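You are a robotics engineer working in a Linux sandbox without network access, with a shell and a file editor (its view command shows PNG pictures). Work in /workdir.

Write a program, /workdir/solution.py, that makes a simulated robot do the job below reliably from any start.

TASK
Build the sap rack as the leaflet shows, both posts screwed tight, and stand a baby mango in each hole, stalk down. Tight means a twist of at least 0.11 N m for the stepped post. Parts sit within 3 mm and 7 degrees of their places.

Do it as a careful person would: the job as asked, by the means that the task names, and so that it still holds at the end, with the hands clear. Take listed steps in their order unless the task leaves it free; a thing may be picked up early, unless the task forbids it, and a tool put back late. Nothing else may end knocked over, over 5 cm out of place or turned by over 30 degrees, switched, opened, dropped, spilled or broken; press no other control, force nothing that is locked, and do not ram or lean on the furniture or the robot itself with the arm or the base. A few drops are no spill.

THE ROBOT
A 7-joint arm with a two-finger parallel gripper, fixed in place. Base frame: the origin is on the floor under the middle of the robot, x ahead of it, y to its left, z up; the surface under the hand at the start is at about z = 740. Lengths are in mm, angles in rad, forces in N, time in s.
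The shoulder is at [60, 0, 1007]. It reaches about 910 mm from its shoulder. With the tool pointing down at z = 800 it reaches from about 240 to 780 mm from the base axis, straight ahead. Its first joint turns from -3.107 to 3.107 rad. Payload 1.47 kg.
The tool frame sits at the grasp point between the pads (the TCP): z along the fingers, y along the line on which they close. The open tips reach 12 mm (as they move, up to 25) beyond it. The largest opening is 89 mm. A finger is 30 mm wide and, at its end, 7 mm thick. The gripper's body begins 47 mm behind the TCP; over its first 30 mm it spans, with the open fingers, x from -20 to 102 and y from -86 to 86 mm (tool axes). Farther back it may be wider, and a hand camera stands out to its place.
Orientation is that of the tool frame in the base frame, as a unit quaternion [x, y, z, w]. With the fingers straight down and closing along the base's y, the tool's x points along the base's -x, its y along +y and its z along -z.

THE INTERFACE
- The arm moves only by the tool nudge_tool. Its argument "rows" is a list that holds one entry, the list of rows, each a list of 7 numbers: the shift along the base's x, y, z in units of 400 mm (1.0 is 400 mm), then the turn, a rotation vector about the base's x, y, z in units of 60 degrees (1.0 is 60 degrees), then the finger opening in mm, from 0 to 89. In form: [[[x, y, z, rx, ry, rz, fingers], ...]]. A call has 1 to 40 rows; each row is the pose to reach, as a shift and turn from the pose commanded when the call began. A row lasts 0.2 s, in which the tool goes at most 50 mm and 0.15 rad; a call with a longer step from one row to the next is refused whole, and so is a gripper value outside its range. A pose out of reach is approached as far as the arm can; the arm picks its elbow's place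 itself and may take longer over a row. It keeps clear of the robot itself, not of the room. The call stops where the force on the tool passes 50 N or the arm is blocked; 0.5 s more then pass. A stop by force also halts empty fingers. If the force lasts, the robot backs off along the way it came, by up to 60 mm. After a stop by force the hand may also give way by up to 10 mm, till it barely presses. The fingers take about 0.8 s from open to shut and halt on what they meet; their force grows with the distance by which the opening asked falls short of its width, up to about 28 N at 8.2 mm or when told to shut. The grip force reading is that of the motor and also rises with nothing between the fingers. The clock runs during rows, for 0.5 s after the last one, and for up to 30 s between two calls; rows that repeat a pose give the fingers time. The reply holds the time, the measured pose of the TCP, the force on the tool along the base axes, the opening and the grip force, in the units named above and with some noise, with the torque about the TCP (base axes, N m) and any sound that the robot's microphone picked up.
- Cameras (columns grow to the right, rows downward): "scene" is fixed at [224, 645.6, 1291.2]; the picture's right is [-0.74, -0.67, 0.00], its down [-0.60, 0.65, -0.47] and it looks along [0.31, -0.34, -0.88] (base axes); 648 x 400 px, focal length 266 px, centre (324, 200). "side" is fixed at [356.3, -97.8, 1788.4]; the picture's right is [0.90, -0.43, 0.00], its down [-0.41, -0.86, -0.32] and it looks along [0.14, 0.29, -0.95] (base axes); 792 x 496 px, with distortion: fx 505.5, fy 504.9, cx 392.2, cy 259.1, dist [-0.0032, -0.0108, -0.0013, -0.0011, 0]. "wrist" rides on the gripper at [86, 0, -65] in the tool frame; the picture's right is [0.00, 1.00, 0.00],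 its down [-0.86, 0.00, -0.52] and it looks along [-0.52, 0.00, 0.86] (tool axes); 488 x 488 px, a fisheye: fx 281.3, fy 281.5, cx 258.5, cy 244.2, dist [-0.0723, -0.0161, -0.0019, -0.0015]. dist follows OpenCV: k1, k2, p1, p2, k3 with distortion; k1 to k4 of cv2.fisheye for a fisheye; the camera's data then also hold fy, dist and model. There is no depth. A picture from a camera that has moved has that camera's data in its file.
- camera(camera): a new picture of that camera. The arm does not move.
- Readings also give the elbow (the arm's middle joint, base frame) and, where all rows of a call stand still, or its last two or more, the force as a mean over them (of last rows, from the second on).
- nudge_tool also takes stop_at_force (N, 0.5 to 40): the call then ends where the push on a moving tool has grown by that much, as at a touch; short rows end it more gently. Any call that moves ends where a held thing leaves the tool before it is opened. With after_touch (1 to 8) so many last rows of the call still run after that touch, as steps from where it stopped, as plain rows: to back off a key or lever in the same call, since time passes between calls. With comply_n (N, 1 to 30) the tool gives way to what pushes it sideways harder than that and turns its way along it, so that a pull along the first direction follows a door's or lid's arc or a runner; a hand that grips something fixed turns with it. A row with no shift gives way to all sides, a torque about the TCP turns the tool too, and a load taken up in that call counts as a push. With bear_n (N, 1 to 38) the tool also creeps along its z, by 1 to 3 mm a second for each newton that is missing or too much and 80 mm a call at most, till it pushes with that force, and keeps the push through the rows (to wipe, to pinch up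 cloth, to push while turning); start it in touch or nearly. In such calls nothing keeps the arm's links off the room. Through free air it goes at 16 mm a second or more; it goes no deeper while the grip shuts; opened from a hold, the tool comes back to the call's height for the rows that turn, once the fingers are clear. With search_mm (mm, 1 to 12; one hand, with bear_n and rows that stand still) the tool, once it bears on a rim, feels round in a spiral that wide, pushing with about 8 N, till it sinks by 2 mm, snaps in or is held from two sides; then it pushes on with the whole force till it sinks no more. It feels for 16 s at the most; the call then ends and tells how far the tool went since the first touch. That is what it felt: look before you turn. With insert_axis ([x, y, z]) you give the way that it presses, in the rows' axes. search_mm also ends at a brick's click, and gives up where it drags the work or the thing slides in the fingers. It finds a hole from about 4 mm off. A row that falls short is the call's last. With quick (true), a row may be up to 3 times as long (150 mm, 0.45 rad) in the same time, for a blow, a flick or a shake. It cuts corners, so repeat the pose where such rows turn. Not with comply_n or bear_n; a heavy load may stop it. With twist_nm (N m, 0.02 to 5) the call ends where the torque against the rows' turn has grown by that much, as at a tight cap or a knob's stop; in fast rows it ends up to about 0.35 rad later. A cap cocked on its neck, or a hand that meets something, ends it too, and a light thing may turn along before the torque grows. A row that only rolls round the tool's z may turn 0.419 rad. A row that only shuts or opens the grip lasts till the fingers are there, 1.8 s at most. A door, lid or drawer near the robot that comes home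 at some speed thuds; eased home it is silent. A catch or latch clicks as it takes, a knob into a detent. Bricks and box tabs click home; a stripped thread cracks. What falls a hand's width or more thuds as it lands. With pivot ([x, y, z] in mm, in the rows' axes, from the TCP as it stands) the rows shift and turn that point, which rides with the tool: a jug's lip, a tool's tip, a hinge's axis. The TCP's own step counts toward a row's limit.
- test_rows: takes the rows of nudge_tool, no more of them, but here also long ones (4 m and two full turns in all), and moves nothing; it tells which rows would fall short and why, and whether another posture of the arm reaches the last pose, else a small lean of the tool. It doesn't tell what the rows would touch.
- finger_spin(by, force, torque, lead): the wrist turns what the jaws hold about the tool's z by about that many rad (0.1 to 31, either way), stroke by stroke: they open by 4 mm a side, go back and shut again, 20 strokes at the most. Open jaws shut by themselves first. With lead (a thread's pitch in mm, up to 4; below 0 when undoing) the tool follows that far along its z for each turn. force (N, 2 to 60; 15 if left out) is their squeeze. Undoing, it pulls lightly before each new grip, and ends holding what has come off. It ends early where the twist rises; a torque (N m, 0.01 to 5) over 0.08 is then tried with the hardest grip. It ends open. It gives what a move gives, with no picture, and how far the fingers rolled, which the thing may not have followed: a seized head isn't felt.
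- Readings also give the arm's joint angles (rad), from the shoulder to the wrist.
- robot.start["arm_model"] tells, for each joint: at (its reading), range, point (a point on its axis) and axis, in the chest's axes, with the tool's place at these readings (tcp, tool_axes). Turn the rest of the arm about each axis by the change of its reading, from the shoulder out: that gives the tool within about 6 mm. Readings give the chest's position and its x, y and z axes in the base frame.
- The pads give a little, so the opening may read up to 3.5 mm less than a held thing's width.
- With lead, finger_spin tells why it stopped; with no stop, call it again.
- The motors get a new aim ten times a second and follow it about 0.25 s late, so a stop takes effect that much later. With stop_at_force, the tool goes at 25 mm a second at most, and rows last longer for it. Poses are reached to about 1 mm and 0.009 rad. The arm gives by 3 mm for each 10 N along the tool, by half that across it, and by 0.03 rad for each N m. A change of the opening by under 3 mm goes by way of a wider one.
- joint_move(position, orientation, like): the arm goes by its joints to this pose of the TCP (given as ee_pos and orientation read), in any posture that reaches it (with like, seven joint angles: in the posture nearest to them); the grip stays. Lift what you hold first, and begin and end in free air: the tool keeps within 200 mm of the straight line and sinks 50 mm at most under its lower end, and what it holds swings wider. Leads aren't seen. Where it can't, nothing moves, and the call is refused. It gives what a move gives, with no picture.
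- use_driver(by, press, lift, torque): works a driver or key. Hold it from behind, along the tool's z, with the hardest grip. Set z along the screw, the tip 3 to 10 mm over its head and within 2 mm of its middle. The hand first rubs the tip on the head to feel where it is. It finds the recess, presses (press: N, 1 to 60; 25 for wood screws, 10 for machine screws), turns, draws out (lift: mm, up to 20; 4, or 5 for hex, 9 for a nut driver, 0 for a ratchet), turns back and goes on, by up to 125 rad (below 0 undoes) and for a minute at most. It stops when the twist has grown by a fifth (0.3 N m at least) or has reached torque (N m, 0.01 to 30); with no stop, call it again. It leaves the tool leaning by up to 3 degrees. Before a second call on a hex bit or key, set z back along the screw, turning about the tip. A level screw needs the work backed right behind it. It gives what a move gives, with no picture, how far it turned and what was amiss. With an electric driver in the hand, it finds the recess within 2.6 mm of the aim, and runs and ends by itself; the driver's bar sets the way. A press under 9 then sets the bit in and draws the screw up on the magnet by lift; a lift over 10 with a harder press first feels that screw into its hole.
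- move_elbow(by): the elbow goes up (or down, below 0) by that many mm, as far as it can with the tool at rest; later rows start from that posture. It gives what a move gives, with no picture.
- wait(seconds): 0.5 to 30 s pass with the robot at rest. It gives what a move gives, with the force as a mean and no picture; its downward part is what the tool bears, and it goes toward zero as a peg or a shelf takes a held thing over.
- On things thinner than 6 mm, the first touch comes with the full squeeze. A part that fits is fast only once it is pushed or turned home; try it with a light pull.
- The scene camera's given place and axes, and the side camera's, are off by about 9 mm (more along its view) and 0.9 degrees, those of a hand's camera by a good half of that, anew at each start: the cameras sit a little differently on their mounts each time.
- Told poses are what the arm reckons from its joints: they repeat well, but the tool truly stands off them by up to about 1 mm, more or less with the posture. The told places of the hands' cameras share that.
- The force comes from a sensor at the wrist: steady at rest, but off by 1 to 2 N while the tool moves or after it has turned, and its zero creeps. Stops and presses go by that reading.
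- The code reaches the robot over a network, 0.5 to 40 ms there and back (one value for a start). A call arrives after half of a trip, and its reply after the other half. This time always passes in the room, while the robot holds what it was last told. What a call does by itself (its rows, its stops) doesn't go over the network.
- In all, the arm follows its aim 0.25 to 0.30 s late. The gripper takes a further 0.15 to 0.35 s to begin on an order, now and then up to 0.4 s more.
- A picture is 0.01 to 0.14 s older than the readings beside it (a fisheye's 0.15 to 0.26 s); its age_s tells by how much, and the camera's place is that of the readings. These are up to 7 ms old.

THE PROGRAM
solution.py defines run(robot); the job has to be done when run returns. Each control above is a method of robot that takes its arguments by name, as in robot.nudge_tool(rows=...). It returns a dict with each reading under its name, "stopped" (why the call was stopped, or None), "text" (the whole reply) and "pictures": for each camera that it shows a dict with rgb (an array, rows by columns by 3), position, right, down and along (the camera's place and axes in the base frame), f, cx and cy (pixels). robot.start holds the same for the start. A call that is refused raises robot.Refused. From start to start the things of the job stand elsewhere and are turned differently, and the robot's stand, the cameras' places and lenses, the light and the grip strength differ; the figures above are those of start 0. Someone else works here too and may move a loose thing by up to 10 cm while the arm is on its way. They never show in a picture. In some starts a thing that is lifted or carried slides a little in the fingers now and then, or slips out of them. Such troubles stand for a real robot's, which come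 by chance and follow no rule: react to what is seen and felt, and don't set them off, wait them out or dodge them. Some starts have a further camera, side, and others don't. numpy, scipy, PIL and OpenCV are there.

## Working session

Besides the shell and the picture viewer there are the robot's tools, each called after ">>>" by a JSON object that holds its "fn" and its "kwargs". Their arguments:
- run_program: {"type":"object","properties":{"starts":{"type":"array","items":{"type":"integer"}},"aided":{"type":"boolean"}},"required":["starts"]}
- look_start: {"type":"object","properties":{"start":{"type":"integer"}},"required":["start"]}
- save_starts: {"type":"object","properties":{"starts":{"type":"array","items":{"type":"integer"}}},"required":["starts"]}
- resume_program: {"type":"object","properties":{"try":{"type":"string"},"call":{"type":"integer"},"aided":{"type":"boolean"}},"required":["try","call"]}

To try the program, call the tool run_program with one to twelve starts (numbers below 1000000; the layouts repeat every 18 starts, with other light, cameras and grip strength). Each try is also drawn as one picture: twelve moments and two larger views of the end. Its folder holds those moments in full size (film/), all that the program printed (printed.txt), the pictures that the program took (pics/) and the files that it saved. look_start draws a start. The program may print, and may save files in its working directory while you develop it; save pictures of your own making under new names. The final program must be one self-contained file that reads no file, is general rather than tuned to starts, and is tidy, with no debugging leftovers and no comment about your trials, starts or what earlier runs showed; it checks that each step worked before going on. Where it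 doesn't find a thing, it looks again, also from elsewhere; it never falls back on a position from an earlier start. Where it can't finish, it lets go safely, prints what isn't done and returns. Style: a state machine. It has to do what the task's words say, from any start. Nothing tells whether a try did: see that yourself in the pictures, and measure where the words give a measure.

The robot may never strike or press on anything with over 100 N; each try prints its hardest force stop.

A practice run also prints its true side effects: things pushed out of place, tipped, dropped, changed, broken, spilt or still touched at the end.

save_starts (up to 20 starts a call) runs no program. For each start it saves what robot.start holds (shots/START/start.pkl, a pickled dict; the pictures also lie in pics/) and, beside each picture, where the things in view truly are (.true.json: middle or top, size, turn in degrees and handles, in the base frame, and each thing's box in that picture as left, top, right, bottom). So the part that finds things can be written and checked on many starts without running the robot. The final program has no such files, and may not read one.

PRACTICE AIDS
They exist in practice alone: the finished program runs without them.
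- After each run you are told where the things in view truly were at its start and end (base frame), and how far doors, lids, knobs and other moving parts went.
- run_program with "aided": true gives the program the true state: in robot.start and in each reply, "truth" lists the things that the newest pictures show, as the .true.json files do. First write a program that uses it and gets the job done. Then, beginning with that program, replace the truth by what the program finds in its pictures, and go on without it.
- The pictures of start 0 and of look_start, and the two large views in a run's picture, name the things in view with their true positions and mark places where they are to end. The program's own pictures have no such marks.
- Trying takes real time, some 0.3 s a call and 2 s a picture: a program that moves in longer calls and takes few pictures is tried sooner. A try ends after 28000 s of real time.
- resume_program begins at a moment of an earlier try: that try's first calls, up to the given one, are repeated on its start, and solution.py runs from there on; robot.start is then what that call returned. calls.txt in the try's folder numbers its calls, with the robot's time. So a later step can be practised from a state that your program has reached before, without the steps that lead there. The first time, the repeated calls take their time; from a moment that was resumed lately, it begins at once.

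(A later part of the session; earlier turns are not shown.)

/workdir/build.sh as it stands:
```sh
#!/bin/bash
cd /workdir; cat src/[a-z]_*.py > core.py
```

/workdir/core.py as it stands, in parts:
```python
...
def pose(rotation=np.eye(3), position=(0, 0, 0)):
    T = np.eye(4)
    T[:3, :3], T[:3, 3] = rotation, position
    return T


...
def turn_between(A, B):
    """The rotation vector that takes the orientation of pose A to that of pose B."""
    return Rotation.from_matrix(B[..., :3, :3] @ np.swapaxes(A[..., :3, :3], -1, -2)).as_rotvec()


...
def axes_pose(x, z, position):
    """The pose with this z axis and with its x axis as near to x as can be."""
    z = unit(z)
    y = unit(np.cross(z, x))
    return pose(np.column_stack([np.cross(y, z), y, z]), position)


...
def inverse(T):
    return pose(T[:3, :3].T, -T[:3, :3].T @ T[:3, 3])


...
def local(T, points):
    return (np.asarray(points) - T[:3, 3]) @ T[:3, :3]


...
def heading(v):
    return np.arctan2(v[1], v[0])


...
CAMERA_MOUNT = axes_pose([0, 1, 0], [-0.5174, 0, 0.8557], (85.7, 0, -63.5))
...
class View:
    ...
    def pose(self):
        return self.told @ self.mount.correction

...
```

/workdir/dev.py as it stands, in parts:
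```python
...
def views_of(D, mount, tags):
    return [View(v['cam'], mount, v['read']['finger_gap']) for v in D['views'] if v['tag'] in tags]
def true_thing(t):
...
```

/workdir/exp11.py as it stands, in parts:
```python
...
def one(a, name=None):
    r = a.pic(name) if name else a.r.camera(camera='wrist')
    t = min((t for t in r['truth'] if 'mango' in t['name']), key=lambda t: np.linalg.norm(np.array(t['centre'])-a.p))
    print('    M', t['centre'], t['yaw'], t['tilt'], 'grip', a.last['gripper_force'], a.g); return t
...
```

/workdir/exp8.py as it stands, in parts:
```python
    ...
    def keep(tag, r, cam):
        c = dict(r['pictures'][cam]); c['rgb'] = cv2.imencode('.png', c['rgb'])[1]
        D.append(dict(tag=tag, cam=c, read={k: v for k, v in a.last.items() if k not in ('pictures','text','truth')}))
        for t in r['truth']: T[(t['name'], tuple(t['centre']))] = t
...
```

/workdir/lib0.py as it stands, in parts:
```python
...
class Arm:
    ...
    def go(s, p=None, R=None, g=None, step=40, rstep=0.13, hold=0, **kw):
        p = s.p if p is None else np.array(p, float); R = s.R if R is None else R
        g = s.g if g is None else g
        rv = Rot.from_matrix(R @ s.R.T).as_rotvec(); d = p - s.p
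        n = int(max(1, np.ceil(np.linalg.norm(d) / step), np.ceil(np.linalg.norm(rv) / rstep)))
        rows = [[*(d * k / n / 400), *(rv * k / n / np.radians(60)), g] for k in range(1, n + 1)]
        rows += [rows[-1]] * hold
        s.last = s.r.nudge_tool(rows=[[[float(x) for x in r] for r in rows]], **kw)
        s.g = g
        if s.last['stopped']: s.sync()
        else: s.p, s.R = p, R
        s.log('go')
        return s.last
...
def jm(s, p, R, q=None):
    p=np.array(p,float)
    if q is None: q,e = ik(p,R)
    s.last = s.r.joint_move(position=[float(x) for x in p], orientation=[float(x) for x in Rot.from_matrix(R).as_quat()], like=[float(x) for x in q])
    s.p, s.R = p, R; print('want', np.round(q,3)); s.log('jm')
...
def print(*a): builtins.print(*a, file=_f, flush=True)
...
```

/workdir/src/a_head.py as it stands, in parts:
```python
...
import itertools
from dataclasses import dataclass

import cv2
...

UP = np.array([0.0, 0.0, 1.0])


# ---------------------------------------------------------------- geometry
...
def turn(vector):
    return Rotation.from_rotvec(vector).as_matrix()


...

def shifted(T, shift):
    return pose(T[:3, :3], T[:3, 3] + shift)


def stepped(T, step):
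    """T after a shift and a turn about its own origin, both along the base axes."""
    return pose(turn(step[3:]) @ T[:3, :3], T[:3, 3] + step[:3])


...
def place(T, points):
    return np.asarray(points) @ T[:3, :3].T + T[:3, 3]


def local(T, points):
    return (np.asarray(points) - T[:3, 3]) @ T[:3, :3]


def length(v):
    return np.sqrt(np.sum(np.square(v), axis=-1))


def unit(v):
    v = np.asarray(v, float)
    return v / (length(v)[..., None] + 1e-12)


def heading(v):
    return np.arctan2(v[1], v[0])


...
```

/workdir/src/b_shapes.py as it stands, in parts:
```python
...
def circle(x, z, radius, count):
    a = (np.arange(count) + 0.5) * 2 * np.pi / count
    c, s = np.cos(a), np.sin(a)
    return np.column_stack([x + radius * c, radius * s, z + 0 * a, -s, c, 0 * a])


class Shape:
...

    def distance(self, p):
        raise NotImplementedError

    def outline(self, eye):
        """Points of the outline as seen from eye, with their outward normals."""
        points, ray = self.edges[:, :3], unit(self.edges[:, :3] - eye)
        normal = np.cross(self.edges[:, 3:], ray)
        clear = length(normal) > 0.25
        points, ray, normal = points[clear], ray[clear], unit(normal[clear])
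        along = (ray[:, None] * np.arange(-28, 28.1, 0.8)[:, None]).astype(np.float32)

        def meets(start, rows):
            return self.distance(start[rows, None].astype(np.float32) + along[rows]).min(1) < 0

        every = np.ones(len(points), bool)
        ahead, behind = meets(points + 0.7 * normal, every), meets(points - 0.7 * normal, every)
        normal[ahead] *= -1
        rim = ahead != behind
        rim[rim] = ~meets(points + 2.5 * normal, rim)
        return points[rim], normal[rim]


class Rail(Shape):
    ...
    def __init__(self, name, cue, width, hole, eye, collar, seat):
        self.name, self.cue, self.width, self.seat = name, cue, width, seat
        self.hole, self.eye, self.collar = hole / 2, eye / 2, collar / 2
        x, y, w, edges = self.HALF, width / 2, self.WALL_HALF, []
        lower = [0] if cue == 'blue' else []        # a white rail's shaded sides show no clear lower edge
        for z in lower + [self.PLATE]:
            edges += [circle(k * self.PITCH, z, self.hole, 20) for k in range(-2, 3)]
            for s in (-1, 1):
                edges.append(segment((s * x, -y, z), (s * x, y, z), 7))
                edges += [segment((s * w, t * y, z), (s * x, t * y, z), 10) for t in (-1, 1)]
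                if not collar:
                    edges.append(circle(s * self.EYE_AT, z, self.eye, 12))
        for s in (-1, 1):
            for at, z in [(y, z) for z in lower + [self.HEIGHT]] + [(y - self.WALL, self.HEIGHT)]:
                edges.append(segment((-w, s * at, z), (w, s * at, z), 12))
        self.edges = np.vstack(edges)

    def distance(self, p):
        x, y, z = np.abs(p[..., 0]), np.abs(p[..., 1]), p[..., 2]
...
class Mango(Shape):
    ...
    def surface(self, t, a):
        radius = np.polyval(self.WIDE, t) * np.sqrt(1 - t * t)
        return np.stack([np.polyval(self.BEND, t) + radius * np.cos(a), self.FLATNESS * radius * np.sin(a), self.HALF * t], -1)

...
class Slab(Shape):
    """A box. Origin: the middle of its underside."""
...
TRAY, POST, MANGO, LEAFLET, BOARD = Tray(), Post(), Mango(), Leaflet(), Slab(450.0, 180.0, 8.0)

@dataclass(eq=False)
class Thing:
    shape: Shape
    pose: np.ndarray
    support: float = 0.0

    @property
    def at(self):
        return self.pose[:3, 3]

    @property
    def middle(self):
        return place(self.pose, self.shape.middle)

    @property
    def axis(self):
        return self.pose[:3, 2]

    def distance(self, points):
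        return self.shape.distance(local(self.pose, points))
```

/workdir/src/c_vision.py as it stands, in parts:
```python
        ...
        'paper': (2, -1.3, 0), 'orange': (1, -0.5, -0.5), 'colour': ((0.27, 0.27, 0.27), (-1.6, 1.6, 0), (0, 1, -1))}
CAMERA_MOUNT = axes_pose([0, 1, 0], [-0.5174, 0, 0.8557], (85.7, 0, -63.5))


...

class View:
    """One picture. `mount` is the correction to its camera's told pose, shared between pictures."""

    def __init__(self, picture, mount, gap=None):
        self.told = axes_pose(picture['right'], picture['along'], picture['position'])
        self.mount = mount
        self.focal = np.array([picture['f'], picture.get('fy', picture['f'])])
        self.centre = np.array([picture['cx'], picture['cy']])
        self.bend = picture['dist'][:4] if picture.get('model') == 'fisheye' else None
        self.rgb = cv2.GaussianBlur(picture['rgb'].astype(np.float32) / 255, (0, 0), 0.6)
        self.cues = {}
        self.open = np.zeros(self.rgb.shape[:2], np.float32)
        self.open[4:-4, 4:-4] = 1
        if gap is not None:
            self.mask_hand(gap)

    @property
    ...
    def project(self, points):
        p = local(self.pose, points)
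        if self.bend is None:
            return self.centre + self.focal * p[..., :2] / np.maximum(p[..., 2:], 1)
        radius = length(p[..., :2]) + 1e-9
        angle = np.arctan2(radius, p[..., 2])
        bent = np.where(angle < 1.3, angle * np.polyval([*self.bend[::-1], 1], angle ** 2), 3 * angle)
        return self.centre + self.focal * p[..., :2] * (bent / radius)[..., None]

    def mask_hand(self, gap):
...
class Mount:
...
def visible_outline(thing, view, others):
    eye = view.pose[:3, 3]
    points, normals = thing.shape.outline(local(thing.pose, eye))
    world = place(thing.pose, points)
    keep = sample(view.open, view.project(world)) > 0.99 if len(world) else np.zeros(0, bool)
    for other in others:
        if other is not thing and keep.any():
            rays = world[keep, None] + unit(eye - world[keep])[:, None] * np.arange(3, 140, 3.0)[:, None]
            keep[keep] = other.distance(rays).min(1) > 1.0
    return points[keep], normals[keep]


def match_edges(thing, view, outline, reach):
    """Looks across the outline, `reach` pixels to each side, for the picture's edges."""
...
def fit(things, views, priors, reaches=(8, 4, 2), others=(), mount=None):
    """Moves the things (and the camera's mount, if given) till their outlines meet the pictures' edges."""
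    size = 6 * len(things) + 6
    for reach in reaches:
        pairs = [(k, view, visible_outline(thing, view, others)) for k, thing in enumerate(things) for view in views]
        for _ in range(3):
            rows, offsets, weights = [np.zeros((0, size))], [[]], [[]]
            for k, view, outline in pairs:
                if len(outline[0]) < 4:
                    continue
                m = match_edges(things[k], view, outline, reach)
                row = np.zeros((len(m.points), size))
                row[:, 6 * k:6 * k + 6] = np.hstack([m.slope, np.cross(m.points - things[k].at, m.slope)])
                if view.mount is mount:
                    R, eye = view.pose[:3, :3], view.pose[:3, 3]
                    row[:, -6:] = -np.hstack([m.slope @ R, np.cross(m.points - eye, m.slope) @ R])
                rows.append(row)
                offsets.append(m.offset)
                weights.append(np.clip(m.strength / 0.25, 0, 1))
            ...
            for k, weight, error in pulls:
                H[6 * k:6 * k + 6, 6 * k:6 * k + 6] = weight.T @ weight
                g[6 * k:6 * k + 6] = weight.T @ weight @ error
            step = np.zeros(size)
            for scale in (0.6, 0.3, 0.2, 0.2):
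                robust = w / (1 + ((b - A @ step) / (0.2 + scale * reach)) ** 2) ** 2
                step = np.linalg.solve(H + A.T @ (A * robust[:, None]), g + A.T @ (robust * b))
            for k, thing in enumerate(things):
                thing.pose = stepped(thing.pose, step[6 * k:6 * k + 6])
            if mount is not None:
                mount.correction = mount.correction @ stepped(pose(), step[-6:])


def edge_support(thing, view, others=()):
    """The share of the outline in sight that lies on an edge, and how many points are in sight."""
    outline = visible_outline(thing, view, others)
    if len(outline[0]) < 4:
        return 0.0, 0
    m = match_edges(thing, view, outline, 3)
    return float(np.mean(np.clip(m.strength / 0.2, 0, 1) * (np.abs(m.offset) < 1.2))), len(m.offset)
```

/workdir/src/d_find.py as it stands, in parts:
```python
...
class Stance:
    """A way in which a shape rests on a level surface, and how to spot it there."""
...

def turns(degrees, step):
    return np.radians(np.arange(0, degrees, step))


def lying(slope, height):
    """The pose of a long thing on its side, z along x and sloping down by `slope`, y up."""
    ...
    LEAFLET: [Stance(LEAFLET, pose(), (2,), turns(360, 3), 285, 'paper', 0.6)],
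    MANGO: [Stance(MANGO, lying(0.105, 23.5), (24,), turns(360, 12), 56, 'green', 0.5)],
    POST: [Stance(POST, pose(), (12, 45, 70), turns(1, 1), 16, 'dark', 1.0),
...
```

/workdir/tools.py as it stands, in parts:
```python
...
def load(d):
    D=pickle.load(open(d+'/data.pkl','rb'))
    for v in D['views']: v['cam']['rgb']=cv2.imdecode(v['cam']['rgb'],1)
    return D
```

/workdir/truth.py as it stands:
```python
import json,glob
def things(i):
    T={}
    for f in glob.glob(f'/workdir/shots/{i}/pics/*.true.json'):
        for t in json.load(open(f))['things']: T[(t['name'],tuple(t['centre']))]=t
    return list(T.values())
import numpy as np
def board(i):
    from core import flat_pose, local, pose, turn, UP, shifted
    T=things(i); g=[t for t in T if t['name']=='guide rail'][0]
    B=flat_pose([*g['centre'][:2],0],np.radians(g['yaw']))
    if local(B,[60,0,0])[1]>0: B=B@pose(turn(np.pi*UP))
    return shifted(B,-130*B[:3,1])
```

```bash
cd /workdir; python3 - <<'EOF'
import pickle
from core import *
from tools import load
np.set_printoptions(precision=4,suppress=True,linewidth=150)
for i in range(1,18,2):
    s=pickle.load(open(f'/workdir/shots/{i}/start.pkl','rb')); c=s['pictures']['wrist']; m=s['arm_model']
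    C=axes_pose(c['right'],c['along'],c['position'])
    T=pose(Rotation.from_quat(s['orientation']).as_matrix(),s['ee_pos']); X=inverse(T)@C
    print(i,X[:3,3],X[:3,2],X[:3,0],c['f'],c['cx'],c['cy'])
for s in (22,24,28,30,32,35):
    D=load(f'runs/010_start{s}'); A=[]
    for v in D['views']:
        c=v['cam']; r=v['read']
        C=axes_pose(c['right'],c['along'],c['position']); T=pose(Rotation.from_quat(r['orientation']).as_matrix(),r['ee_pos']); X=inverse(T)@C
        A.append(np.r_[X[:3,3],turn_between(CAMERA_MOUNT,X)])
    print(s,np.mean(A,0),np.std(A,0),c['f'],c['cx'])
for k in '012':
    a,b=[pickle.load(open(f'runs/013_start5/m{k}{j}.pkl','rb'))['pictures']['wrist'] for j in '89']
    A,B=[axes_pose(c['right'],c['along'],c['position']) for c in (a,b)]
    print(B[:3,3]-A[:3,3],turn_between(A,B))
EOF
sed -n 40,62p runs/004_start5/printed.txt | cut -c1-900
```

```text
1 [ 86.3  -0.2 -62.6] [-0.5163  0.001   0.8564] [ 0.001   1.     -0.0005] 281.3 258.5 244.2
3 [ 84.9002   0.0302 -61.1   ] [-0.5171  0.0016  0.8559] [-0.0002  1.     -0.002 ] 281.3 258.5 244.2
5 [ 86.4   0.1 -63.1] [-0.5191 -0.0008  0.8547] [-0.0017  1.     -0.0001] 281.3 258.5 244.2
7 [ 86.2728   0.     -63.6727] [-0.5171 -0.0009  0.8559] [0.0007 1.     0.0015] 281.3 258.5 244.2
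9 [ 86.7  -0.1 -63.2] [-0.5168 -0.0008  0.8561] [0.0003 1.     0.0011] 281.3 258.5 244.2
11 [ 86.3   0.2 -63.6] [-0.5168 -0.0003  0.8561] [-0.0012  1.     -0.0004] 281.3 258.5 244.2
13 [ 86.3   0.5 -63.4] [-0.516  -0.0004  0.8566] [-0.0007  1.      0.    ] 281.3 258.5 244.2
15 [ 86.2733  -0.3453 -63.0727] [-0.516   0.0008  0.8566] [ 0.0009  1.     -0.0003] 281.3 258.5 244.2
17 [ 86.2729  -0.1727 -63.5727] [-0.5157  0.0004  0.8568] [ 0.0001  1.     -0.0005] 281.3 258.5 244.2
22 [  71.5076  -38.6186 -129.7926   -0.0528    0.0711    0.0673] [ 54.1176 158.0046 248.9856   0.2797   0.2108   0.4168] 281.3 258.5
24 [  78.1523    8.9826 -124.449    -0.0024    0.0785    0.0176] [ 28.0611  98.3779 193.6034   0.1598   0.2383   0.3468] 281.3 258.5
28 [  82.3917    5.8052 -116.3129   -0.0016    0.0437    0.0237] [ 20.1086  74.8271 175.374    0.2724   0.135    0.6604] 281.3 258.5
30 [  49.1746   14.1501 -116.4005    0.0504    0.0627   -0.1303] [109.9211  42.1859 168.4551   0.1551   0.1881   0.4009] 281.3 258.5
32 [ 103.6469   38.1742 -120.3983    0.006     0.0476    0.0267] [ 65.8089 124.3828 184.4794   0.2725   0.154    0.6433] 281.3 258.5
35 [  68.1122   41.1239 -109.0937    0.0877    0.0713   -0.123 ] [ 56.2178 138.3348 166.4825   0.3293   0.2119   0.4064] 281.3 258.5
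[0. 0. 0.] [0.     0.0001 0.    ]
[0.  0.1 0. ] [ 0.0001  0.     -0.    ]
[ 0.   0.  -0.1] [0.     0.0001 0.    ]
mean force: [-2.24, -1.47, 4.94]
wrist_torque: [-0.04, 0.04, 0.01]
finger_gap: 20.8
gripper_force: 27.7
joint angles: [0.656, 0.293, -0.017, 2.107, 0.009, 0.742, 0.632]
elbow: [167.0, 82.0, 1272.0]
joints allow a turn about the tool's z of: [3.142, -4.363]
chest position: [-0.2, 0.0, 1007.2]
chest axes: [[1.0, 0.0, 0.0002], [0.0, 1.0, 0.0001], [-0.0002, -0.0001, 1.0]]
    stepped post [461.0, 298.0, 806.0] 67.0 0 [755.0, 857.0]
    stepped post [733.0, -217.0, 791.0] -16.0 0 [740.0, 842.0]
finger_spin {'by': 25.0, 'force': 20, 'torque': 0.2, 'lead': 1.0} 
 time: 81.2 | ee_pos: [460.5, 298.0, 823.3] | orientation: [-0.171, 0.985, 0.004, -0.004] | contact_force: [-0.2, -0.2, 0.3] | mean force: [-0.55, -0.22, 0.42] | wrist_torque: [-0.06, -0.07, 0.12] | finger_gap: 31.6 | gripper_force: 0.1 | joint angles: [1.501, 0.476, -0.918, 2.08, 0.531, 0.834, 3.061] | elbow: [113.0, 160.0, 1253.0] | chest position: [-0.1, 0.1, 1007.2] | chest axes: [[1.0, 0.0, 0.0], [0.0, 1.0, 0.0], [0.0, 0.0, 1.0]] | fingers rolled: 18.5 | strokes: 7
    stepped post [460.0, 298.0, 803.0] 87.0 0 [752.0, 854.0]
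    stepped post [733.0, -217.0, 791.0] -16.0 0 [740.0, 842.0]
    drip tray [460.0, 90.0, 756.0] -90.0 0 [748.0, 764.0]
finger_spin {'by': 25.0, 'force': 20, 'torque': 0.2, 'lead': 1.0} 
 time: 102.1 | ee_pos: [461.0, 297.8, 823.0] | orientation: [1.0, -0.021, -0.003, -0.002] | contact_force: [-0.3, -0.2, 0.3] | mean force: [-0.33, -0.15, 0.24] | wrist_torque: [0.04, -0.04, 0.0] | finger_gap: 31.6 | gripper_force: 0.2 | joint angles: [0.99, 0.321, -0.368, 2.101, 0.178, 0.75, 0.55] | elbow: [152.2, 106.0, 1270.0] | chest position: [-0.1, 0.1, 1007.2] | chest axes: [[1.0, 0.0, 0.0], [0.0, 1.0, 0.0], [0.0, 0.0, 1.0]] | fingers rolled: 0.175 | strokes: 2 | stopped: the twist at the wrist rose to the torque asked for
    stepped post [460.0, 298.0, 803.0] 70.0 0 [752.0, 854.0]
    stepped post [733.0, -217.0, 791.0] -16.0 0 [740.0, 842.0]
    drip tray [460.0, 90.0, 756.0] -90.0 0 [748.0, 764.0]
go t 103.9 p [461.0, 297.8, 823.0] q [1.0, -0.021, -0.003, -0.002] F [-0.2, -0.2, 0.3] T [0.04, -0.03, 0.0] gap 59.5 0.0 J [0.99, 0.321, -0.368, 2.101, 0.178, 0.75, 0.55]  
go t 105.3 p [459.3, 297.8, 900.3] q [1.0, -0.021, -0.003, -0.002] F [0.2, -0.3, 0.2] T [0.06, 0.03, 0.01] gap 59.5 0.0 J [1.004, 0.18, -0.384, 2.033, 0.093, 0.946, 0.613]  
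```

```bash
cd /workdir; python3 - <<'EOF'
import pickle
from core import *
from tools import load
np.set_printoptions(precision=4,suppress=True,linewidth=150)
for s in (22,24,28,30,32,35):
    D=load(f'runs/010_start{s}'); A=[]
    for v in D['views']:
        c=v['cam']; r=v['read']
        if c.get('model')!='fisheye': continue
        C=axes_pose(c['right'],c['along'],c['position']); T=pose(Rotation.from_quat(r['orientation']).as_matrix(),r['ee_pos']); X=inverse(T)@C
        A.append(np.r_[X[:3,3],turn_between(CAMERA_MOUNT,X)])
    print(s,len(A),A[0],np.mean(A[1:],0),np.std(A[1:],0),c['f'],c['cx'])
EOF
cat shots/14/pics/*wrist.json; ls shots/14/pics; cat shots/0/pics/*wrist.json
```

```text
22 18 [ 85.9006   0.2282 -63.3     -0.0019   0.0004  -0.0002] [ 85.6762  -0.0719 -63.4972   0.0012   0.0009   0.0003] [0.3178 0.1705 0.156  0.001  0.0014 0.0008] 281.3 258.5
24 18 [ 86.2      0.     -63.7      0.0005  -0.0006  -0.0016] [ 85.7674  -0.0969 -63.6105  -0.0003   0.0002  -0.001 ] [0.274  0.1851 0.1623 0.0009 0.0008 0.0006] 281.3 258.5
28 18 [ 86.2     -0.1    -63.2     -0.0006   0.0017  -0.0007] [ 85.7079  -0.0292 -63.2916   0.0014   0.0002   0.0003] [0.3924 0.1704 0.15   0.0007 0.0012 0.001 ] 281.3 258.5
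30 18 [ 86.4     -0.2    -63.5      0.0006  -0.0008  -0.0004] [ 85.6818   0.1061 -63.783   -0.0004   0.0006  -0.0001] [0.3631 0.1405 0.17   0.001  0.0009 0.0007] 281.3 258.5
32 18 [ 86.4738  -0.2262 -63.1727   0.0008   0.0011  -0.001 ] [ 85.4178  -0.1914 -63.2227  -0.0005  -0.0007  -0.0008] [0.4475 0.2203 0.208  0.0017 0.0013 0.0012] 281.3 258.5
35 18 [ 86.3006  -0.1056 -62.6994  -0.0011  -0.001    0.0001] [ 85.5437  -0.0078 -63.1337   0.0006   0.0009  -0.0006] [0.4235 0.1575 0.2714 0.0009 0.0008 0.0007] 281.3 258.5
{"position": [34.8, 510.0, 1134.3], "right": [0.0001, 1.0, 0.0], "down": [0.8549, -0.0002, 0.5188], "along": [0.5188, 0.0, -0.8549], "f": 281.3, "cx": 258.5, "cy": 244.2, "fy": 281.5, "dist": [-0.0723, -0.0161, -0.0019, -0.0015], "model": "fisheye", "age_s": 0.235}000_scene.json
000_scene.png
000_scene.true.json
000_side.json
000_side.png
000_side.true.json
000_wrist.json
000_wrist.png
000_wrist.true.json
{"position": [165.4, 395.6, 1051.1], "right": [0.0003, 1.0, -0.0007], "down": [0.8557, 0.0001, 0.5175], "along": [0.5175, -0.0008, -0.8557], "f": 281.3, "cx": 258.5, "cy": 244.2, "fy": 281.5, "dist": [-0.0723, -0.0161, -0.0019, -0.0015], "model": "fisheye", "age_s": 0.213}
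```

```bash
cd /workdir; grep -l "mount{s}.pkl\|mount5.pkl" t*.py; cat t6.py; cat exp7.py | head -50; python3 - <<'EOF'
import pickle
from core import *
from truth import board
for i in range(18):
    s=pickle.load(open(f'/workdir/shots/{i}/start.pkl','rb')); c=s['pictures']['scene']
    p=c['position']+c['along']*(740-c['position'][2])/c['along'][2]; B=board(i)
    print(i,round(np.degrees(heading(p-[60,0,0]))),round(np.degrees(heading(B[:3,3]-[60,0,0]))),local(B,p).round(),c['position'],local(B,c['position']).round())
EOF
```

```text
t11.py
t4.py
t5.py
t7.py
t8.py
t9.py
exec(open('t5.py').read().split("th=joint")[0])
S=make([0,4,18,28,25,20,224,28,76, 0,4,18,39,36,31,224,39,76])
import scipy.linalg
for gi,(M,_,its) in enumerate(groups):
    its=its[:2]
    for it in its: it[0].shape=S[it[1]]
    for free in ((),(0,),(1,),(0,1),(2,3)):
        th=[i[0] for i in its]; views=[i[2] for i in its]
        for t,v,i in zip(th,views,its): pass
        if not free:
            for _ in range(2):
                if gi<6: fit(th,views[0],[held_near(t.pose,3,0.002,0.05,30) for t in th],(3,2,2),mount=M)
        rows=[];off=[];w=[]
        for j,(t,V) in enumerate(zip(th,views)):
            for v in V:
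                o=visible_outline(t,v,())
                if len(o[0])<4: continue
                m=match_edges(t,v,o,2); row=np.zeros((len(m.points),22))
                row[:,10+6*j:16+6*j]=np.hstack([m.slope,np.cross(m.points-t.at,m.slope)])
                R,eye=v.pose[:3,:3],v.pose[:3,3]; row[:,4:10]=-np.hstack([m.slope@R,np.cross(m.points-eye,m.slope)@R])
                d=m.points-eye; r=length(d); ray=unit(d); c=ray@R[:,2]; a=np.arccos(c); e=unit(ray*c[:,None]-R[:,2]); s=np.sum(m.slope*e,1)*r
                row[:,0]=s*a*0.01; row[:,1]=s*a**3*0.01
                uv=v.project(m.points); J=np.stack([v.project(m.points+q)-uv for q in .1*np.eye(3)],-1)*10
                ac=np.einsum('nij,ni->nj',np.linalg.pinv(J),m.slope); row[:,2:4]=ac
                rows.append(row);off.append(m.offset);w.append(np.clip(m.strength/.25,0,1))
        A,b,w=np.vstack(rows),np.concatenate(off),np.concatenate(w)
        H=np.diag([1e-3 if k in free else 1e9 for k in range(4)]+[1e-3]*6+[1e-3,1e-3,1e-3,1e5,1e5,1]*2); x=np.zeros(22)
        for _ in range(5):
            r=w/(1+((b-A@x)/.6)**2)**2; x=np.linalg.solve(H+A.T@(A*r[:,None]),A.T@(r*b))
        print(gi,free,'intr',x[:4],'mount',mstr(M)[:3]+x[4:7],'z',[round(t.at[2]+x[12+6*j]-756,2) for j,t in enumerate(th)],'rms',round(np.sqrt(np.sum(r*(b-A@x)**2)/r.sum()),3))
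def frame(z, x):
    z = np.array(z, float); x = np.array(x, float); return np.column_stack([x, np.cross(z, x), z])
def run(robot):
    a = Arm(robot)
    ms = [([317,710], -37, 38), ([198,661], 50, 41), ([166,538], 127, 43), ([651,81], -57, 35)]
    for i,(c, yaw, g) in enumerate(ms[1:]):
        az = np.arctan2(c[1], c[0]-60); y = np.radians(yaw)
        if np.cos(y-az) > 0: y += np.pi
        if i == 1: y = np.radians(127)
        R = down(y)
        a.jm([*c, 900], R); a.pic(f'a{i}')
        a.go([*c, 860], g=75, hold=2); a.pic(f'b{i}')
        a.go([*c, 778], hold=2); a.pic(f'c{i}')
        a.go(g=g, hold=5); print('   force', a.last['gripper_force']); a.pic(f'd{i}')
        a.go([*c, 830], hold=5);  print('   force', a.last['gripper_force']); a.pic(f'e{i}')
        a.go([*c, 778.5], step=5, hold=2)
        a.go(g=75, hold=4)
        a.go([*c, 930])
    a.jm([400,300,1000], down(np.pi))
    z = np.array([340,498,0.]); z /= np.linalg.norm(z); up = np.array([0,0,1.])
    p = np.array([397.7,498.6,1060])+70*z
    for k,x in enumerate([-up, np.cross(z,up), up]):
        a.jm(p, frame(z,x))
        for g in (89, 50, 20):
            a.go(g=g, hold=4); a.pic(f'G{k}_{g}', 'scene'); a.pic(f'W{k}_{g}')
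        a.pic(f'S{k}', 'side')
0 50 32 [-168.   42.  740.] [ 224.   645.6 1291.2] [-458.   55. 1291.]
1 95 25 [-290. -365.  740.] [ 395.2 -491.  1294.8] [ 417. -578. 1295.]
2 52 27 [-202. -212.  740.] [ 220.5  495.7 1450.4] [-404.  -54. 1450.]
3 -25 -28 [-10.  25. 740.] [ 401.4 -495.1 1450.8] [ 285.  -59. 1451.]
4 -25 -22 [136. 225. 740.] [ 404.5 -496.8 1451. ] [ 337.  -56. 1451.]
5 42 13 [ -72. -221.  740.] [ 220.3 -490.3 1294.2] [ 580. -240. 1294.]
6 37 38 [ -15. -204.  740.] [  55.6  494.9 1292.2] [-420. -221. 1292.]
7 41 32 [-78.  96. 740.] [  56.7  646.6 1452.2] [-577.  -63. 1452.]
8 -23 -22 [ 90. 179. 740.] [ 226.1 -496.3 1451.9] [ 336. -234. 1452.]
9 81 55 [ -92. -226.  740.] [  50.9  644.4 1451.1] [-379.  -18. 1451.]
10 73 49 [-198.  -43.  740.] [  52.4  646.9 1450.4] [-430.  -16. 1450.]
11 -28 -9 [107. -92. 740.] [ 399.6 -642.9 1451.8] [ 583.  -60. 1452.]
12 62 43 [-160.  -89.  740.] [ 397.7  498.6 1290. ] [-131.   23. 1290.]
13 42 43 [ 12.  46. 740.] [  57.2  645.4 1293. ] [-475.  -63. 1293.]
14 81 38 [-360. -120.  740.] [ 218.1  646.5 1290.4] [-413.   51. 1290.]
15 -36 -9 [  69. -225.  740.] [ 397.7 -642.6 1452.3] [ 583.  -62. 1452.]
16 48 37 [-96. 118. 740.] [ 401.2  498.5 1289.9] [-178.  126. 1290.]
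17 -9 -8 [ 17.  59. 740.] [ 224.5  492.5 1453.1] [-553. -285. 1453.]
```

```bash
cd /workdir; cat t4.py; ls -t exp*.py | head -12; grep -l calib *.py; sed -n 1,60p exp8.py
```

```text
from dev import *
from tools import L
M=Mount(pose())
def V(f,gap): return View(L(f'runs/{f}.pkl'),M,gap)
y=np.radians(-92)
G=Thing(GUIDE,flat_pose([452,88,832],y)); R=Thing(REST,flat_pose([450,88,774],y)); T=Thing(TRAY,flat_pose([451,88,748],y))
P=[Thing(POST,flat_pose([459,296,752],0)),Thing(POST,flat_pose([444,-120,752],0))]
m=[Thing(MANGO,flat_pose([453,89,821],0)),Thing(MANGO,flat_pose([450,-67,826],0))]
vs=[V('011_start5/m0a',58),V('011_start5/m2a',58),V('011_start5/m17',47),V('011_start5/m16',47),V('012_start5/t00',62),V('012_start5/t01',62),V('012_start5/t16',60),V('012_start5/t15',60)]
A=[G,R,T]+P+m
th=[G,R]+P
fit(th,vs,[held_near(t.pose,1.0,0.01) for t in th],(14,8,4,2,2),others=A,mount=M)
print(mstr(M),[t.at for t in th])
pickle.dump(M.correction,open('mount5.pkl','wb'))
M.known=True
grid([draw(V(f,g),[G,R,T]+P,A,s=2) for f,g in (('011_start5/m0a',58),('011_start5/m17',47),('012_start5/t01',62),('012_start5/t16',60))],2,0.85)
exp11.py
exp10.py
exp9.py
exp8.py
exp7.py
exp6.py
exp5.py
exp4.py
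exp3.py
exp2.py
exp1.py
exp8.py
t1.py
t11.py
t5.py
t7.py
t8.py
t9.py
CX = np.array([86,0,-65.]); CA = np.array([-0.517,0,0.856])
def run(robot):
    a = Arm(robot); D = []; T = {}
    def keep(tag, r, cam):
        c = dict(r['pictures'][cam]); c['rgb'] = cv2.imencode('.png', c['rgb'])[1]
        D.append(dict(tag=tag, cam=c, read={k: v for k, v in a.last.items() if k not in ('pictures','text','truth')}))
        for t in r['truth']: T[(t['name'], tuple(t['centre']))] = t
    for cam in robot.start['pictures']: keep('start_'+cam, robot.start, cam)
    def shot(tag):
        a.go(hold=1); keep(tag, robot.camera(camera='wrist'), 'wrist')
    def to(p, R):
        try: a.jm(p, R); return True
        except robot.Refused as e: print('refused', p, e); return False
    a.go(a.p*[1,1,0]+[0,0,1080])
    azs = [-50,-15,20,55,90]
    if a.p[1] > 0: azs = azs[::-1]
    for az in np.radians(azs):
        if to([60+400*np.cos(az), 400*np.sin(az), 1080], down(az+np.pi, -0.5)): shot('sweep')
    tray = [t for t in T.values() if t['name']=='drip tray'][0]
    c = np.array(tray['centre']); y = np.radians(tray['yaw']); u = np.array([np.cos(y),np.sin(y),0]); v = np.array([-u[1],u[0],0])
    for du, dv, z, yaw, pit in [(-60,-10,930,y,0), (-100,20,920,y-np.pi/2,-0.7), (0,-30,940,y-np.pi/2,0), (100,20,920,y-np.pi/2,-0.7), (60,-10,930,y+np.pi,0)]:
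        if to(c*[1,1,0]+du*u+dv*v+[0,0,z], down(yaw,pit)): shot('calib')
    ts = [t for t in T.values() if t['name'] in ('baby mango','stepped post')]
    ts.sort(key=lambda t: np.arctan2(t['centre'][1], t['centre'][0]-60))
    if a.p[1] > 0: ts = ts[::-1]
    for t in ts:
        c = np.array(t['centre']); az = np.arctan2(c[1], c[0]-60); r = np.hypot(c[0]-60, c[1])
        rr = min(r-70, 580)
        if to([60+rr*np.cos(az), rr*np.sin(az), 950], down(az+np.pi, -0.5 if r < 650 else -0.8)): shot('close')
    pickle.dump(dict(views=D, truth=list(T.values())), open('data.pkl','wb'))
```

```bash
cd /workdir; cp -r src src_old1; python3 - <<'EOF'
import re
def sub(f,a,b,n=1):
    s=open(f).read(); assert s.count(a)>=1,(f,a); open(f,'w').write(s.replace(a,b) if n==0 else s.replace(a,b,n))
A='src/a_head.py'; B='src/b_shapes.py'; C='src/c_vision.py'; D='src/d_find.py'
sub(A,"from dataclasses import dataclass\n","from dataclasses import dataclass, field\nfrom functools import cached_property, lru_cache\n")
sub(A,"UP = np.array([0.0, 0.0, 1.0])\n","UP = np.array([0.0, 0.0, 1.0])\nTABLE = 740.0\n")
sub(A,"def shifted(T, shift):\n    return pose(T[:3, :3], T[:3, 3] + shift)\n",
'''def hand_down(position, yaw, pitch=0.0):
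    """A tool pose with the fingers down, and leaning by pitch toward yaw, where its camera looks."""
    return pose(turn(yaw * UP) @ turn([0, -pitch, 0]) @ np.diag([-1.0, 1, -1]), position)


def shifted(T, shift):
    T = np.array(T)
    T[..., :3, 3] += shift
    return T
''')
sub(A,"def heading(v):","def degrees(*values):\n    return np.radians(values)\n\n\ndef full_turn(step, upto=360):\n    return np.radians(np.arange(0, upto, step))\n\n\ndef heading(v):")
sub(B,'''    def distance(self, p):
        raise NotImplementedError

    def outline(self, eye):
        """Points of the outline as seen from eye, with their outward normals."""
        points, ray = self.edges[:, :3], unit(self.edges[:, :3] - eye)
        normal = np.cross(self.edges[:, 3:], ray)
''','''    def distance(self, p):
        raise NotImplementedError

    @cached_property
    def skin(self):
        """Points all over the surface."""
        return np.vstack([self.outline(eye)[0][::3] for eye in 1000 * np.eye(3) + 1])

    @cached_property
    def size(self):
        return length(self.skin - self.middle).max()

    def edges_from(self, eye):
        return self.edges

    def outline(self, eye):
        """Points of the outline as seen from eye, with their outward normals."""
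        edges = self.edges_from(eye)
        points, ray = edges[:, :3], unit(edges[:, :3] - eye)
        normal = np.cross(edges[:, 3:], ray)
''')
sub(B,'''    def outline(self, eye):
        edges = [circle(0, z, 15.6, 18)''','''    def edges_from(self, eye):
        edges = [circle(0, z, 15.6, 18)''')
sub(B,"        self.edges = np.vstack(edges)\n        return super().outline(eye)\n","        return np.vstack(edges)\n")
sub(B,'''@dataclass(eq=False)
class Thing:
    shape: Shape
    pose: np.ndarray
    support: float = 0.0
''','''SHIRTS = Slab(143.0, 186.0, 40.0)


@dataclass(eq=False)
class Thing:
    """A shape at a pose. Its riders are the parts fitted to it, which move with it."""
    shape: Shape
    pose: np.ndarray
    riders: list = field(default_factory=list)
    likeness: float = 0.0

    def move_to(self, new_pose):
        for rider in self.riders:
            rider.pose = new_pose @ inverse(self.pose) @ rider.pose
        self.pose = new_pose
''')
sub(B,"\n\nSHIRTS =","SHIRTS =")
# vision
sub(C,"CAMERA_MOUNT = axes_pose([0, 1, 0], [-0.5174, 0, 0.8557], (85.7, 0, -63.5))\n","")
sub(C,'''    def __init__(self, picture, mount, gap=None):
        self.told = axes_pose(picture['right'], picture['along'], picture['position'])
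        self.mount = mount
''','''    def __init__(self, picture, mount, tool, gap):
        self.told = camera_pose(picture)
        self.mount, self.tool = mount, tool
''')
sub(C,"        self.bend = picture['dist'][:4] if picture.get('model') == 'fisheye' else None\n","        self.bend = picture['dist'][:4]\n")
sub(C,"        if gap is not None:\n            self.mask_hand(gap)\n","        self.mask_hand(gap)\n")
sub(C,'''    @property
    def tool(self):
        return self.told @ inverse(CAMERA_MOUNT)

''','')
sub(C,'''        if self.bend is None:
            return self.centre + self.focal * p[..., :2] / np.maximum(p[..., 2:], 1)
''','')
sub(C,'''class View:
    """One picture. `mount` is the correction to its camera's told pose, shared between pictures."""
''','''def camera_pose(picture):
    return axes_pose(picture['right'], picture['along'], picture['position'])


class View:
    """A picture by the hand's fisheye. `mount` corrects its told pose, alike for all pictures."""
''')
sub(C,'''        pairs = [(k, view, visible_outline(thing, view, others)) for k, thing in enumerate(things) for view in views]
''','''        pairs = [(k, piece, view, visible_outline(piece, view, others))
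                 for k, thing in enumerate(things) for piece in [thing] + thing.riders for view in views]
''')
sub(C,"            for k, view, outline in pairs:","            for k, piece, view, outline in pairs:")
sub(C,"m = match_edges(things[k], view, outline, reach)","m = match_edges(piece, view, outline, reach)")
sub(C,"thing.pose = stepped(thing.pose, step[6 * k:6 * k + 6])","thing.move_to(stepped(thing.pose, step[6 * k:6 * k + 6]))")
sub(C,'''        if other is not thing and keep.any():
''','''        sight = thing.middle - eye
        nearest = eye + sight * np.clip((other.middle - eye) @ sight / (sight @ sight), 0, 1)
        if other is not thing and keep.any() and length(other.middle - nearest) < other.shape.size + thing.shape.size:
''')
sub(C,'''    m = match_edges(thing, view, outline, 3)
    return float(np.mean(np.clip(m.strength / 0.2, 0, 1) * (np.abs(m.offset) < 1.2))), len(m.offset)
''','''    m = match_edges(thing, view, outline, 4)
    near = np.abs(m.offset) < np.maximum(1.2, 0.9 * length(m.slope))
    return float(np.mean(np.clip(m.strength / 0.2, 0, 1) * near)), len(m.offset)
''')
sub(D,'''def turns(degrees, step):
    return np.radians(np.arange(0, degrees, step))


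''','')
s=open(D).read(); s=re.sub(r'turns\((\d+), (\d+)\)',lambda m:f'full_turn({m[2]})' if m[1]=='360' else f'full_turn({m[2]}, {m[1]})',s); open(D,'w').write(s)
sub(D,"    MANGO: [Stance(","    SHIRTS: [Stance(SHIRTS, pose(), (38,), full_turn(3, 180), 236, 'orange', 0.7)],\n    MANGO: [Stance(")
EOF
cat > src/e_arm.py <<'EOF'


# ---------------------------------------------------------------- the arm

class Setback(Exception):
    """A step did not work out."""


def tool_pose(reading):
    return pose(Rotation.from_quat(reading['orientation']).as_matrix(), reading['ee_pos'])


class Kinematics:
    """The chain of joints, from the model that the robot tells. Works on many postures at once."""
    STRAIGHT_ELBOW, EASY_MARGIN = 0.4, 0.65
    WRISTS = [(0, 1.1, -2), (0, 1.1, 0), (0, 1.1, 2), (1.5, 0.9, -1.5), (-1.5, 0.9, 1.5), (1.2, 0.6, 1.8), (-1.2, 0.6, -1.8)]

    def __init__(self, start):
        model = start['arm_model']
        chest = pose(np.transpose(start['chest axes']), start['chest position'])
        self.at = np.array(model['at'])
        self.low, self.high = np.array(model['range']).T
        self.low[3] = self.STRAIGHT_ELBOW
        self.points, self.axes = place(chest, model['point']), unit(model['axis']) @ chest[:3, :3].T
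        self.tool = chest @ pose(np.transpose(model['tool_axes']), model['tcp'])
        self.shoulder = self.points[1]
        self.twists = np.zeros((7, 4, 4))
        self.twists[:, :3, :3] = np.cross(np.eye(3), self.axes[:, None])
        self.twists[:, :3, 3] = np.cross(self.points, self.axes)

    def forward(self, joints):
        """The tool's poses, and for each joint a point on its axis and that axis."""
        T, points, axes = np.tile(np.eye(4), (len(joints), 1, 1)), [], []
        for j, twist in enumerate(self.twists):
            points.append(T[:, :3, :3] @ self.points[j] + T[:, :3, 3])
            axes.append(T[:, :3, :3] @ self.axes[j])
            angle = (joints[:, j] - self.at[j])[:, None, None]
            T = T @ (np.eye(4) + np.sin(angle) * twist + (1 - np.cos(angle)) * (twist @ twist))
        return T @ self.tool, np.stack(points, 1), np.stack(axes, 1)

    def unease(self, joints):
        """For each joint, how far it is pressed toward a limit, or the elbow swung aside."""
        beyond = joints - np.clip(joints, self.low + self.EASY_MARGIN, self.high - self.EASY_MARGIN)
        beyond[:, 2] += 0.15 * joints[:, 2]
        return beyond

    def solve(self, tools, joints, rounds=40):
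        """Postures for these poses, starting from the given ones, and their strain (inf if there is none)."""
        for k in range(rounds + 1):
            reached, points, axes = self.forward(joints)
            error = np.hstack([(tools - reached)[:, :3, 3] / 300, turn_between(reached, tools)])[..., None]
            J = np.concatenate([np.cross(axes, reached[:, None, :3, 3] - points) / 300, axes], 2)
            early = k < rounds - 6
            ease = -0.7 * early * self.unease(joints)[..., None]
            Jt = J.transpose(0, 2, 1)
            step = (J @ np.linalg.solve(Jt @ J + (2e-3 if early else 1e-5) * np.eye(6), error - Jt @ ease) + ease)[..., 0]
            step *= 0.4 / np.maximum(np.abs(step).max(1, keepdims=True), 0.4)
            joints = np.clip(joints + step, self.low + 0.12, self.high - 0.12)
        return joints, np.where(length(error[..., 0]) < 2e-3, np.sum((self.unease(joints) / 0.3) ** 2, 1), np.inf)

    def postures(self, tools, near):
        """The easiest posture for each pose, with a liking for those near a given one."""
        wrists = place_each(tools, np.array([[0, 0, -120.0]]))[:, 0] - self.shoulder
        seeds = np.array([[[heading(at), 0.2, 0, 1.9, *wrist] for wrist in self.WRISTS] for at in wrists]).reshape(-1, 7)
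        joints, strain = self.solve(np.repeat(tools, len(self.WRISTS), 0), seeds)
        costs = (strain + 0.1 * length(joints - near)).reshape(len(tools), -1)
        best = np.arange(len(tools)) * len(self.WRISTS) + costs.argmin(1)
        return joints[best], costs.min(1)


class Arm:
    """The robot's controls in terms of tool poses. Moves give why they stopped early, or None."""

    def __init__(self, robot):
        self.robot = robot
        self.mount = Mount(pose())
        self.opening = 89.0
        self.take(robot.start)
        self.camera = inverse(self.pose) @ camera_pose(robot.start['pictures']['wrist'])

    def take(self, reading):
        self.reading, self.pose, self.joints = reading, tool_pose(reading), np.array(reading['joint angles'])
        self.gap, self.squeeze = reading['finger_gap'], reading['gripper_force']
        return reading['stopped']

    def call(self, control, **arguments):
        try:
            return self.take(getattr(self.robot, control)(**arguments))
        except self.robot.Refused as refusal:
            raise Setback(f'the robot refused a move ({refusal})') from None

    def follow(self, poses, **options):
        rows = [[*(T[:3, 3] - self.pose[:3, 3]) / 400, *turn_between(self.pose, T) / (np.pi / 3), self.opening] for T in poses]
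        return self.call('nudge_tool', rows=[np.array(rows).tolist()], **options)

    def move(self, goal, step=20.0, **options):
        """Goes in a straight line, by `step` mm a row."""
        change = np.r_[goal[:3, 3] - self.pose[:3, 3], turn_between(self.pose, goal)]
        count = int(np.clip(max(length(change[:3]) / step, length(change[3:]) / 0.08) + 1, 1, 39))
        return self.follow([stepped(self.pose, change * (k + 1) / count) for k in range(count)] + [goal], **options)

    def shift(self, shift, step=20.0, **options):
        return self.move(shifted(self.pose, shift), step, **options)

    def swing(self, tool, joints):
        quaternion = Rotation.from_matrix(tool[:3, :3]).as_quat()
        return self.call('joint_move', position=tool[:3, 3].tolist(), orientation=quaternion.tolist(), like=joints.tolist())

    def fingers(self, opening, rows=3):
        self.opening = float(np.clip(opening, 0, 89))
        return self.follow([self.pose] * rows)

    def pinch(self, width, force):
        """Shuts by small steps till the pads touch, then by as much as gives that force."""
        self.fingers(width + 3)
        while self.squeeze < 1.5 and self.opening > width - 16:
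            self.fingers(self.opening - 3.05)
        self.fingers(self.opening - max(force - self.squeeze, 0) / 1.9)

    def look(self):
        self.call('wait', seconds=0.5)
        return View(self.robot.camera(camera='wrist')['pictures']['wrist'], self.mount, self.pose, self.gap)
EOF
python3 - <<'EOF'
f='/workdir/src/a_head.py'; s=open(f).read()
s=s.replace("def local(T, points):","def place_each(poses, points):\n    return points @ poses[:, :3, :3].transpose(0, 2, 1) + poses[:, None, :3, 3]\n\n\ndef local(T, points):"); open(f,'w').write(s)
f='/workdir/dev.py'; s=open(f).read()
s=s.replace("View(v['cam'], mount, v['read']['finger_gap'])","View(v['cam'], mount, tool_pose(v['read']), v['read']['finger_gap'])"); open(f,'w').write(s)
EOF
./build.sh; cat > t12.py <<'EOF'
from dev import *
for s in (22,30,32):
    D=load(f'runs/010_start{s}'); st=pickle.load(open(f'shots/{s-18}/start.pkl','rb')); K=Kinematics(st)
    R=[v['read'] for v in D['views']]; q=np.array([r['joint angles'] for r in R]); T=np.array([tool_pose(r) for r in R])
    F=K.forward(q)[0]; print(np.abs((F-T)[:,:3,3]).max(0),np.abs(turn_between(F,T)).max(0)*1000)
    t=time.time(); j,c=K.postures(np.repeat(T,10,0),q[0]); print(time.time()-t,len(j),c[::10])
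print(D['truth'][0])
for s in (22,24,28,30,32,35):
    D=load(f'runs/010_start{s}'); print([ (t['name'],t['centre'],t['yaw'],t['tilt']) for t in D['truth'] if 'leaf' in t['name'] or ('post' in t['name'] and t['tilt']>20)])
EOF
python3 t12.py
```

```text
[0.56 0.73 0.76] [1.88 2.79 2.44]
0.2832813262939453 200 [1.08 1.08 1.08 0.28 0.29 0.31 0.33 0.37 0.23 0.53 0.32 0.34 0.43 0.4  0.4  0.38 0.33 0.34  inf 1.3 ]
[0.81 0.83 1.11] [3.42 1.6  2.9 ]
0.31833600997924805 200 [0.   0.   0.   0.17 0.18 0.21 0.25 0.29 0.11 0.31 0.19 0.2  0.33 0.2  0.2  0.2  0.2  0.22 0.22 0.24]
[1.14 0.71 0.83] [2.47 2.51 3.4 ]
0.26392507553100586 200 [0.4  0.4  0.4  0.37 0.34 0.31 0.3  0.3  0.2  0.4  0.3  0.31 0.43 0.33 0.94 0.32 0.33 0.34 0.35 0.62]
{'name': 'rest rail', 'centre': [397.0, 182.0, 762.0], 'size': [448.0, 56.0, 18.0], 'yaw': 142.0, 'tilt': 10, 'foot_top_z': [748.0, 775.0]}
[('stepped post', [732.0, 189.0, 753.0], 115.0, 95), ('sap rack leaflet', [777.0, -160.0, 873.0], -95.0, 0)]
[('sap rack leaflet', [740.0, 575.0, 873.0], -39.0, 0)]
[('sap rack leaflet', [533.0, 636.0, 873.0], -47.0, 0)]
[('sap rack leaflet', [641.0, 679.0, 873.0], -51.0, 0)]
[('stepped post', [93.0, 687.0, 753.0], -166.0, 96), ('sap rack leaflet', [718.0, 548.0, 873.0], -44.0, 0)]
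[('sap rack leaflet', [813.0, 32.0, 873.0], -93.0, 0)]
```

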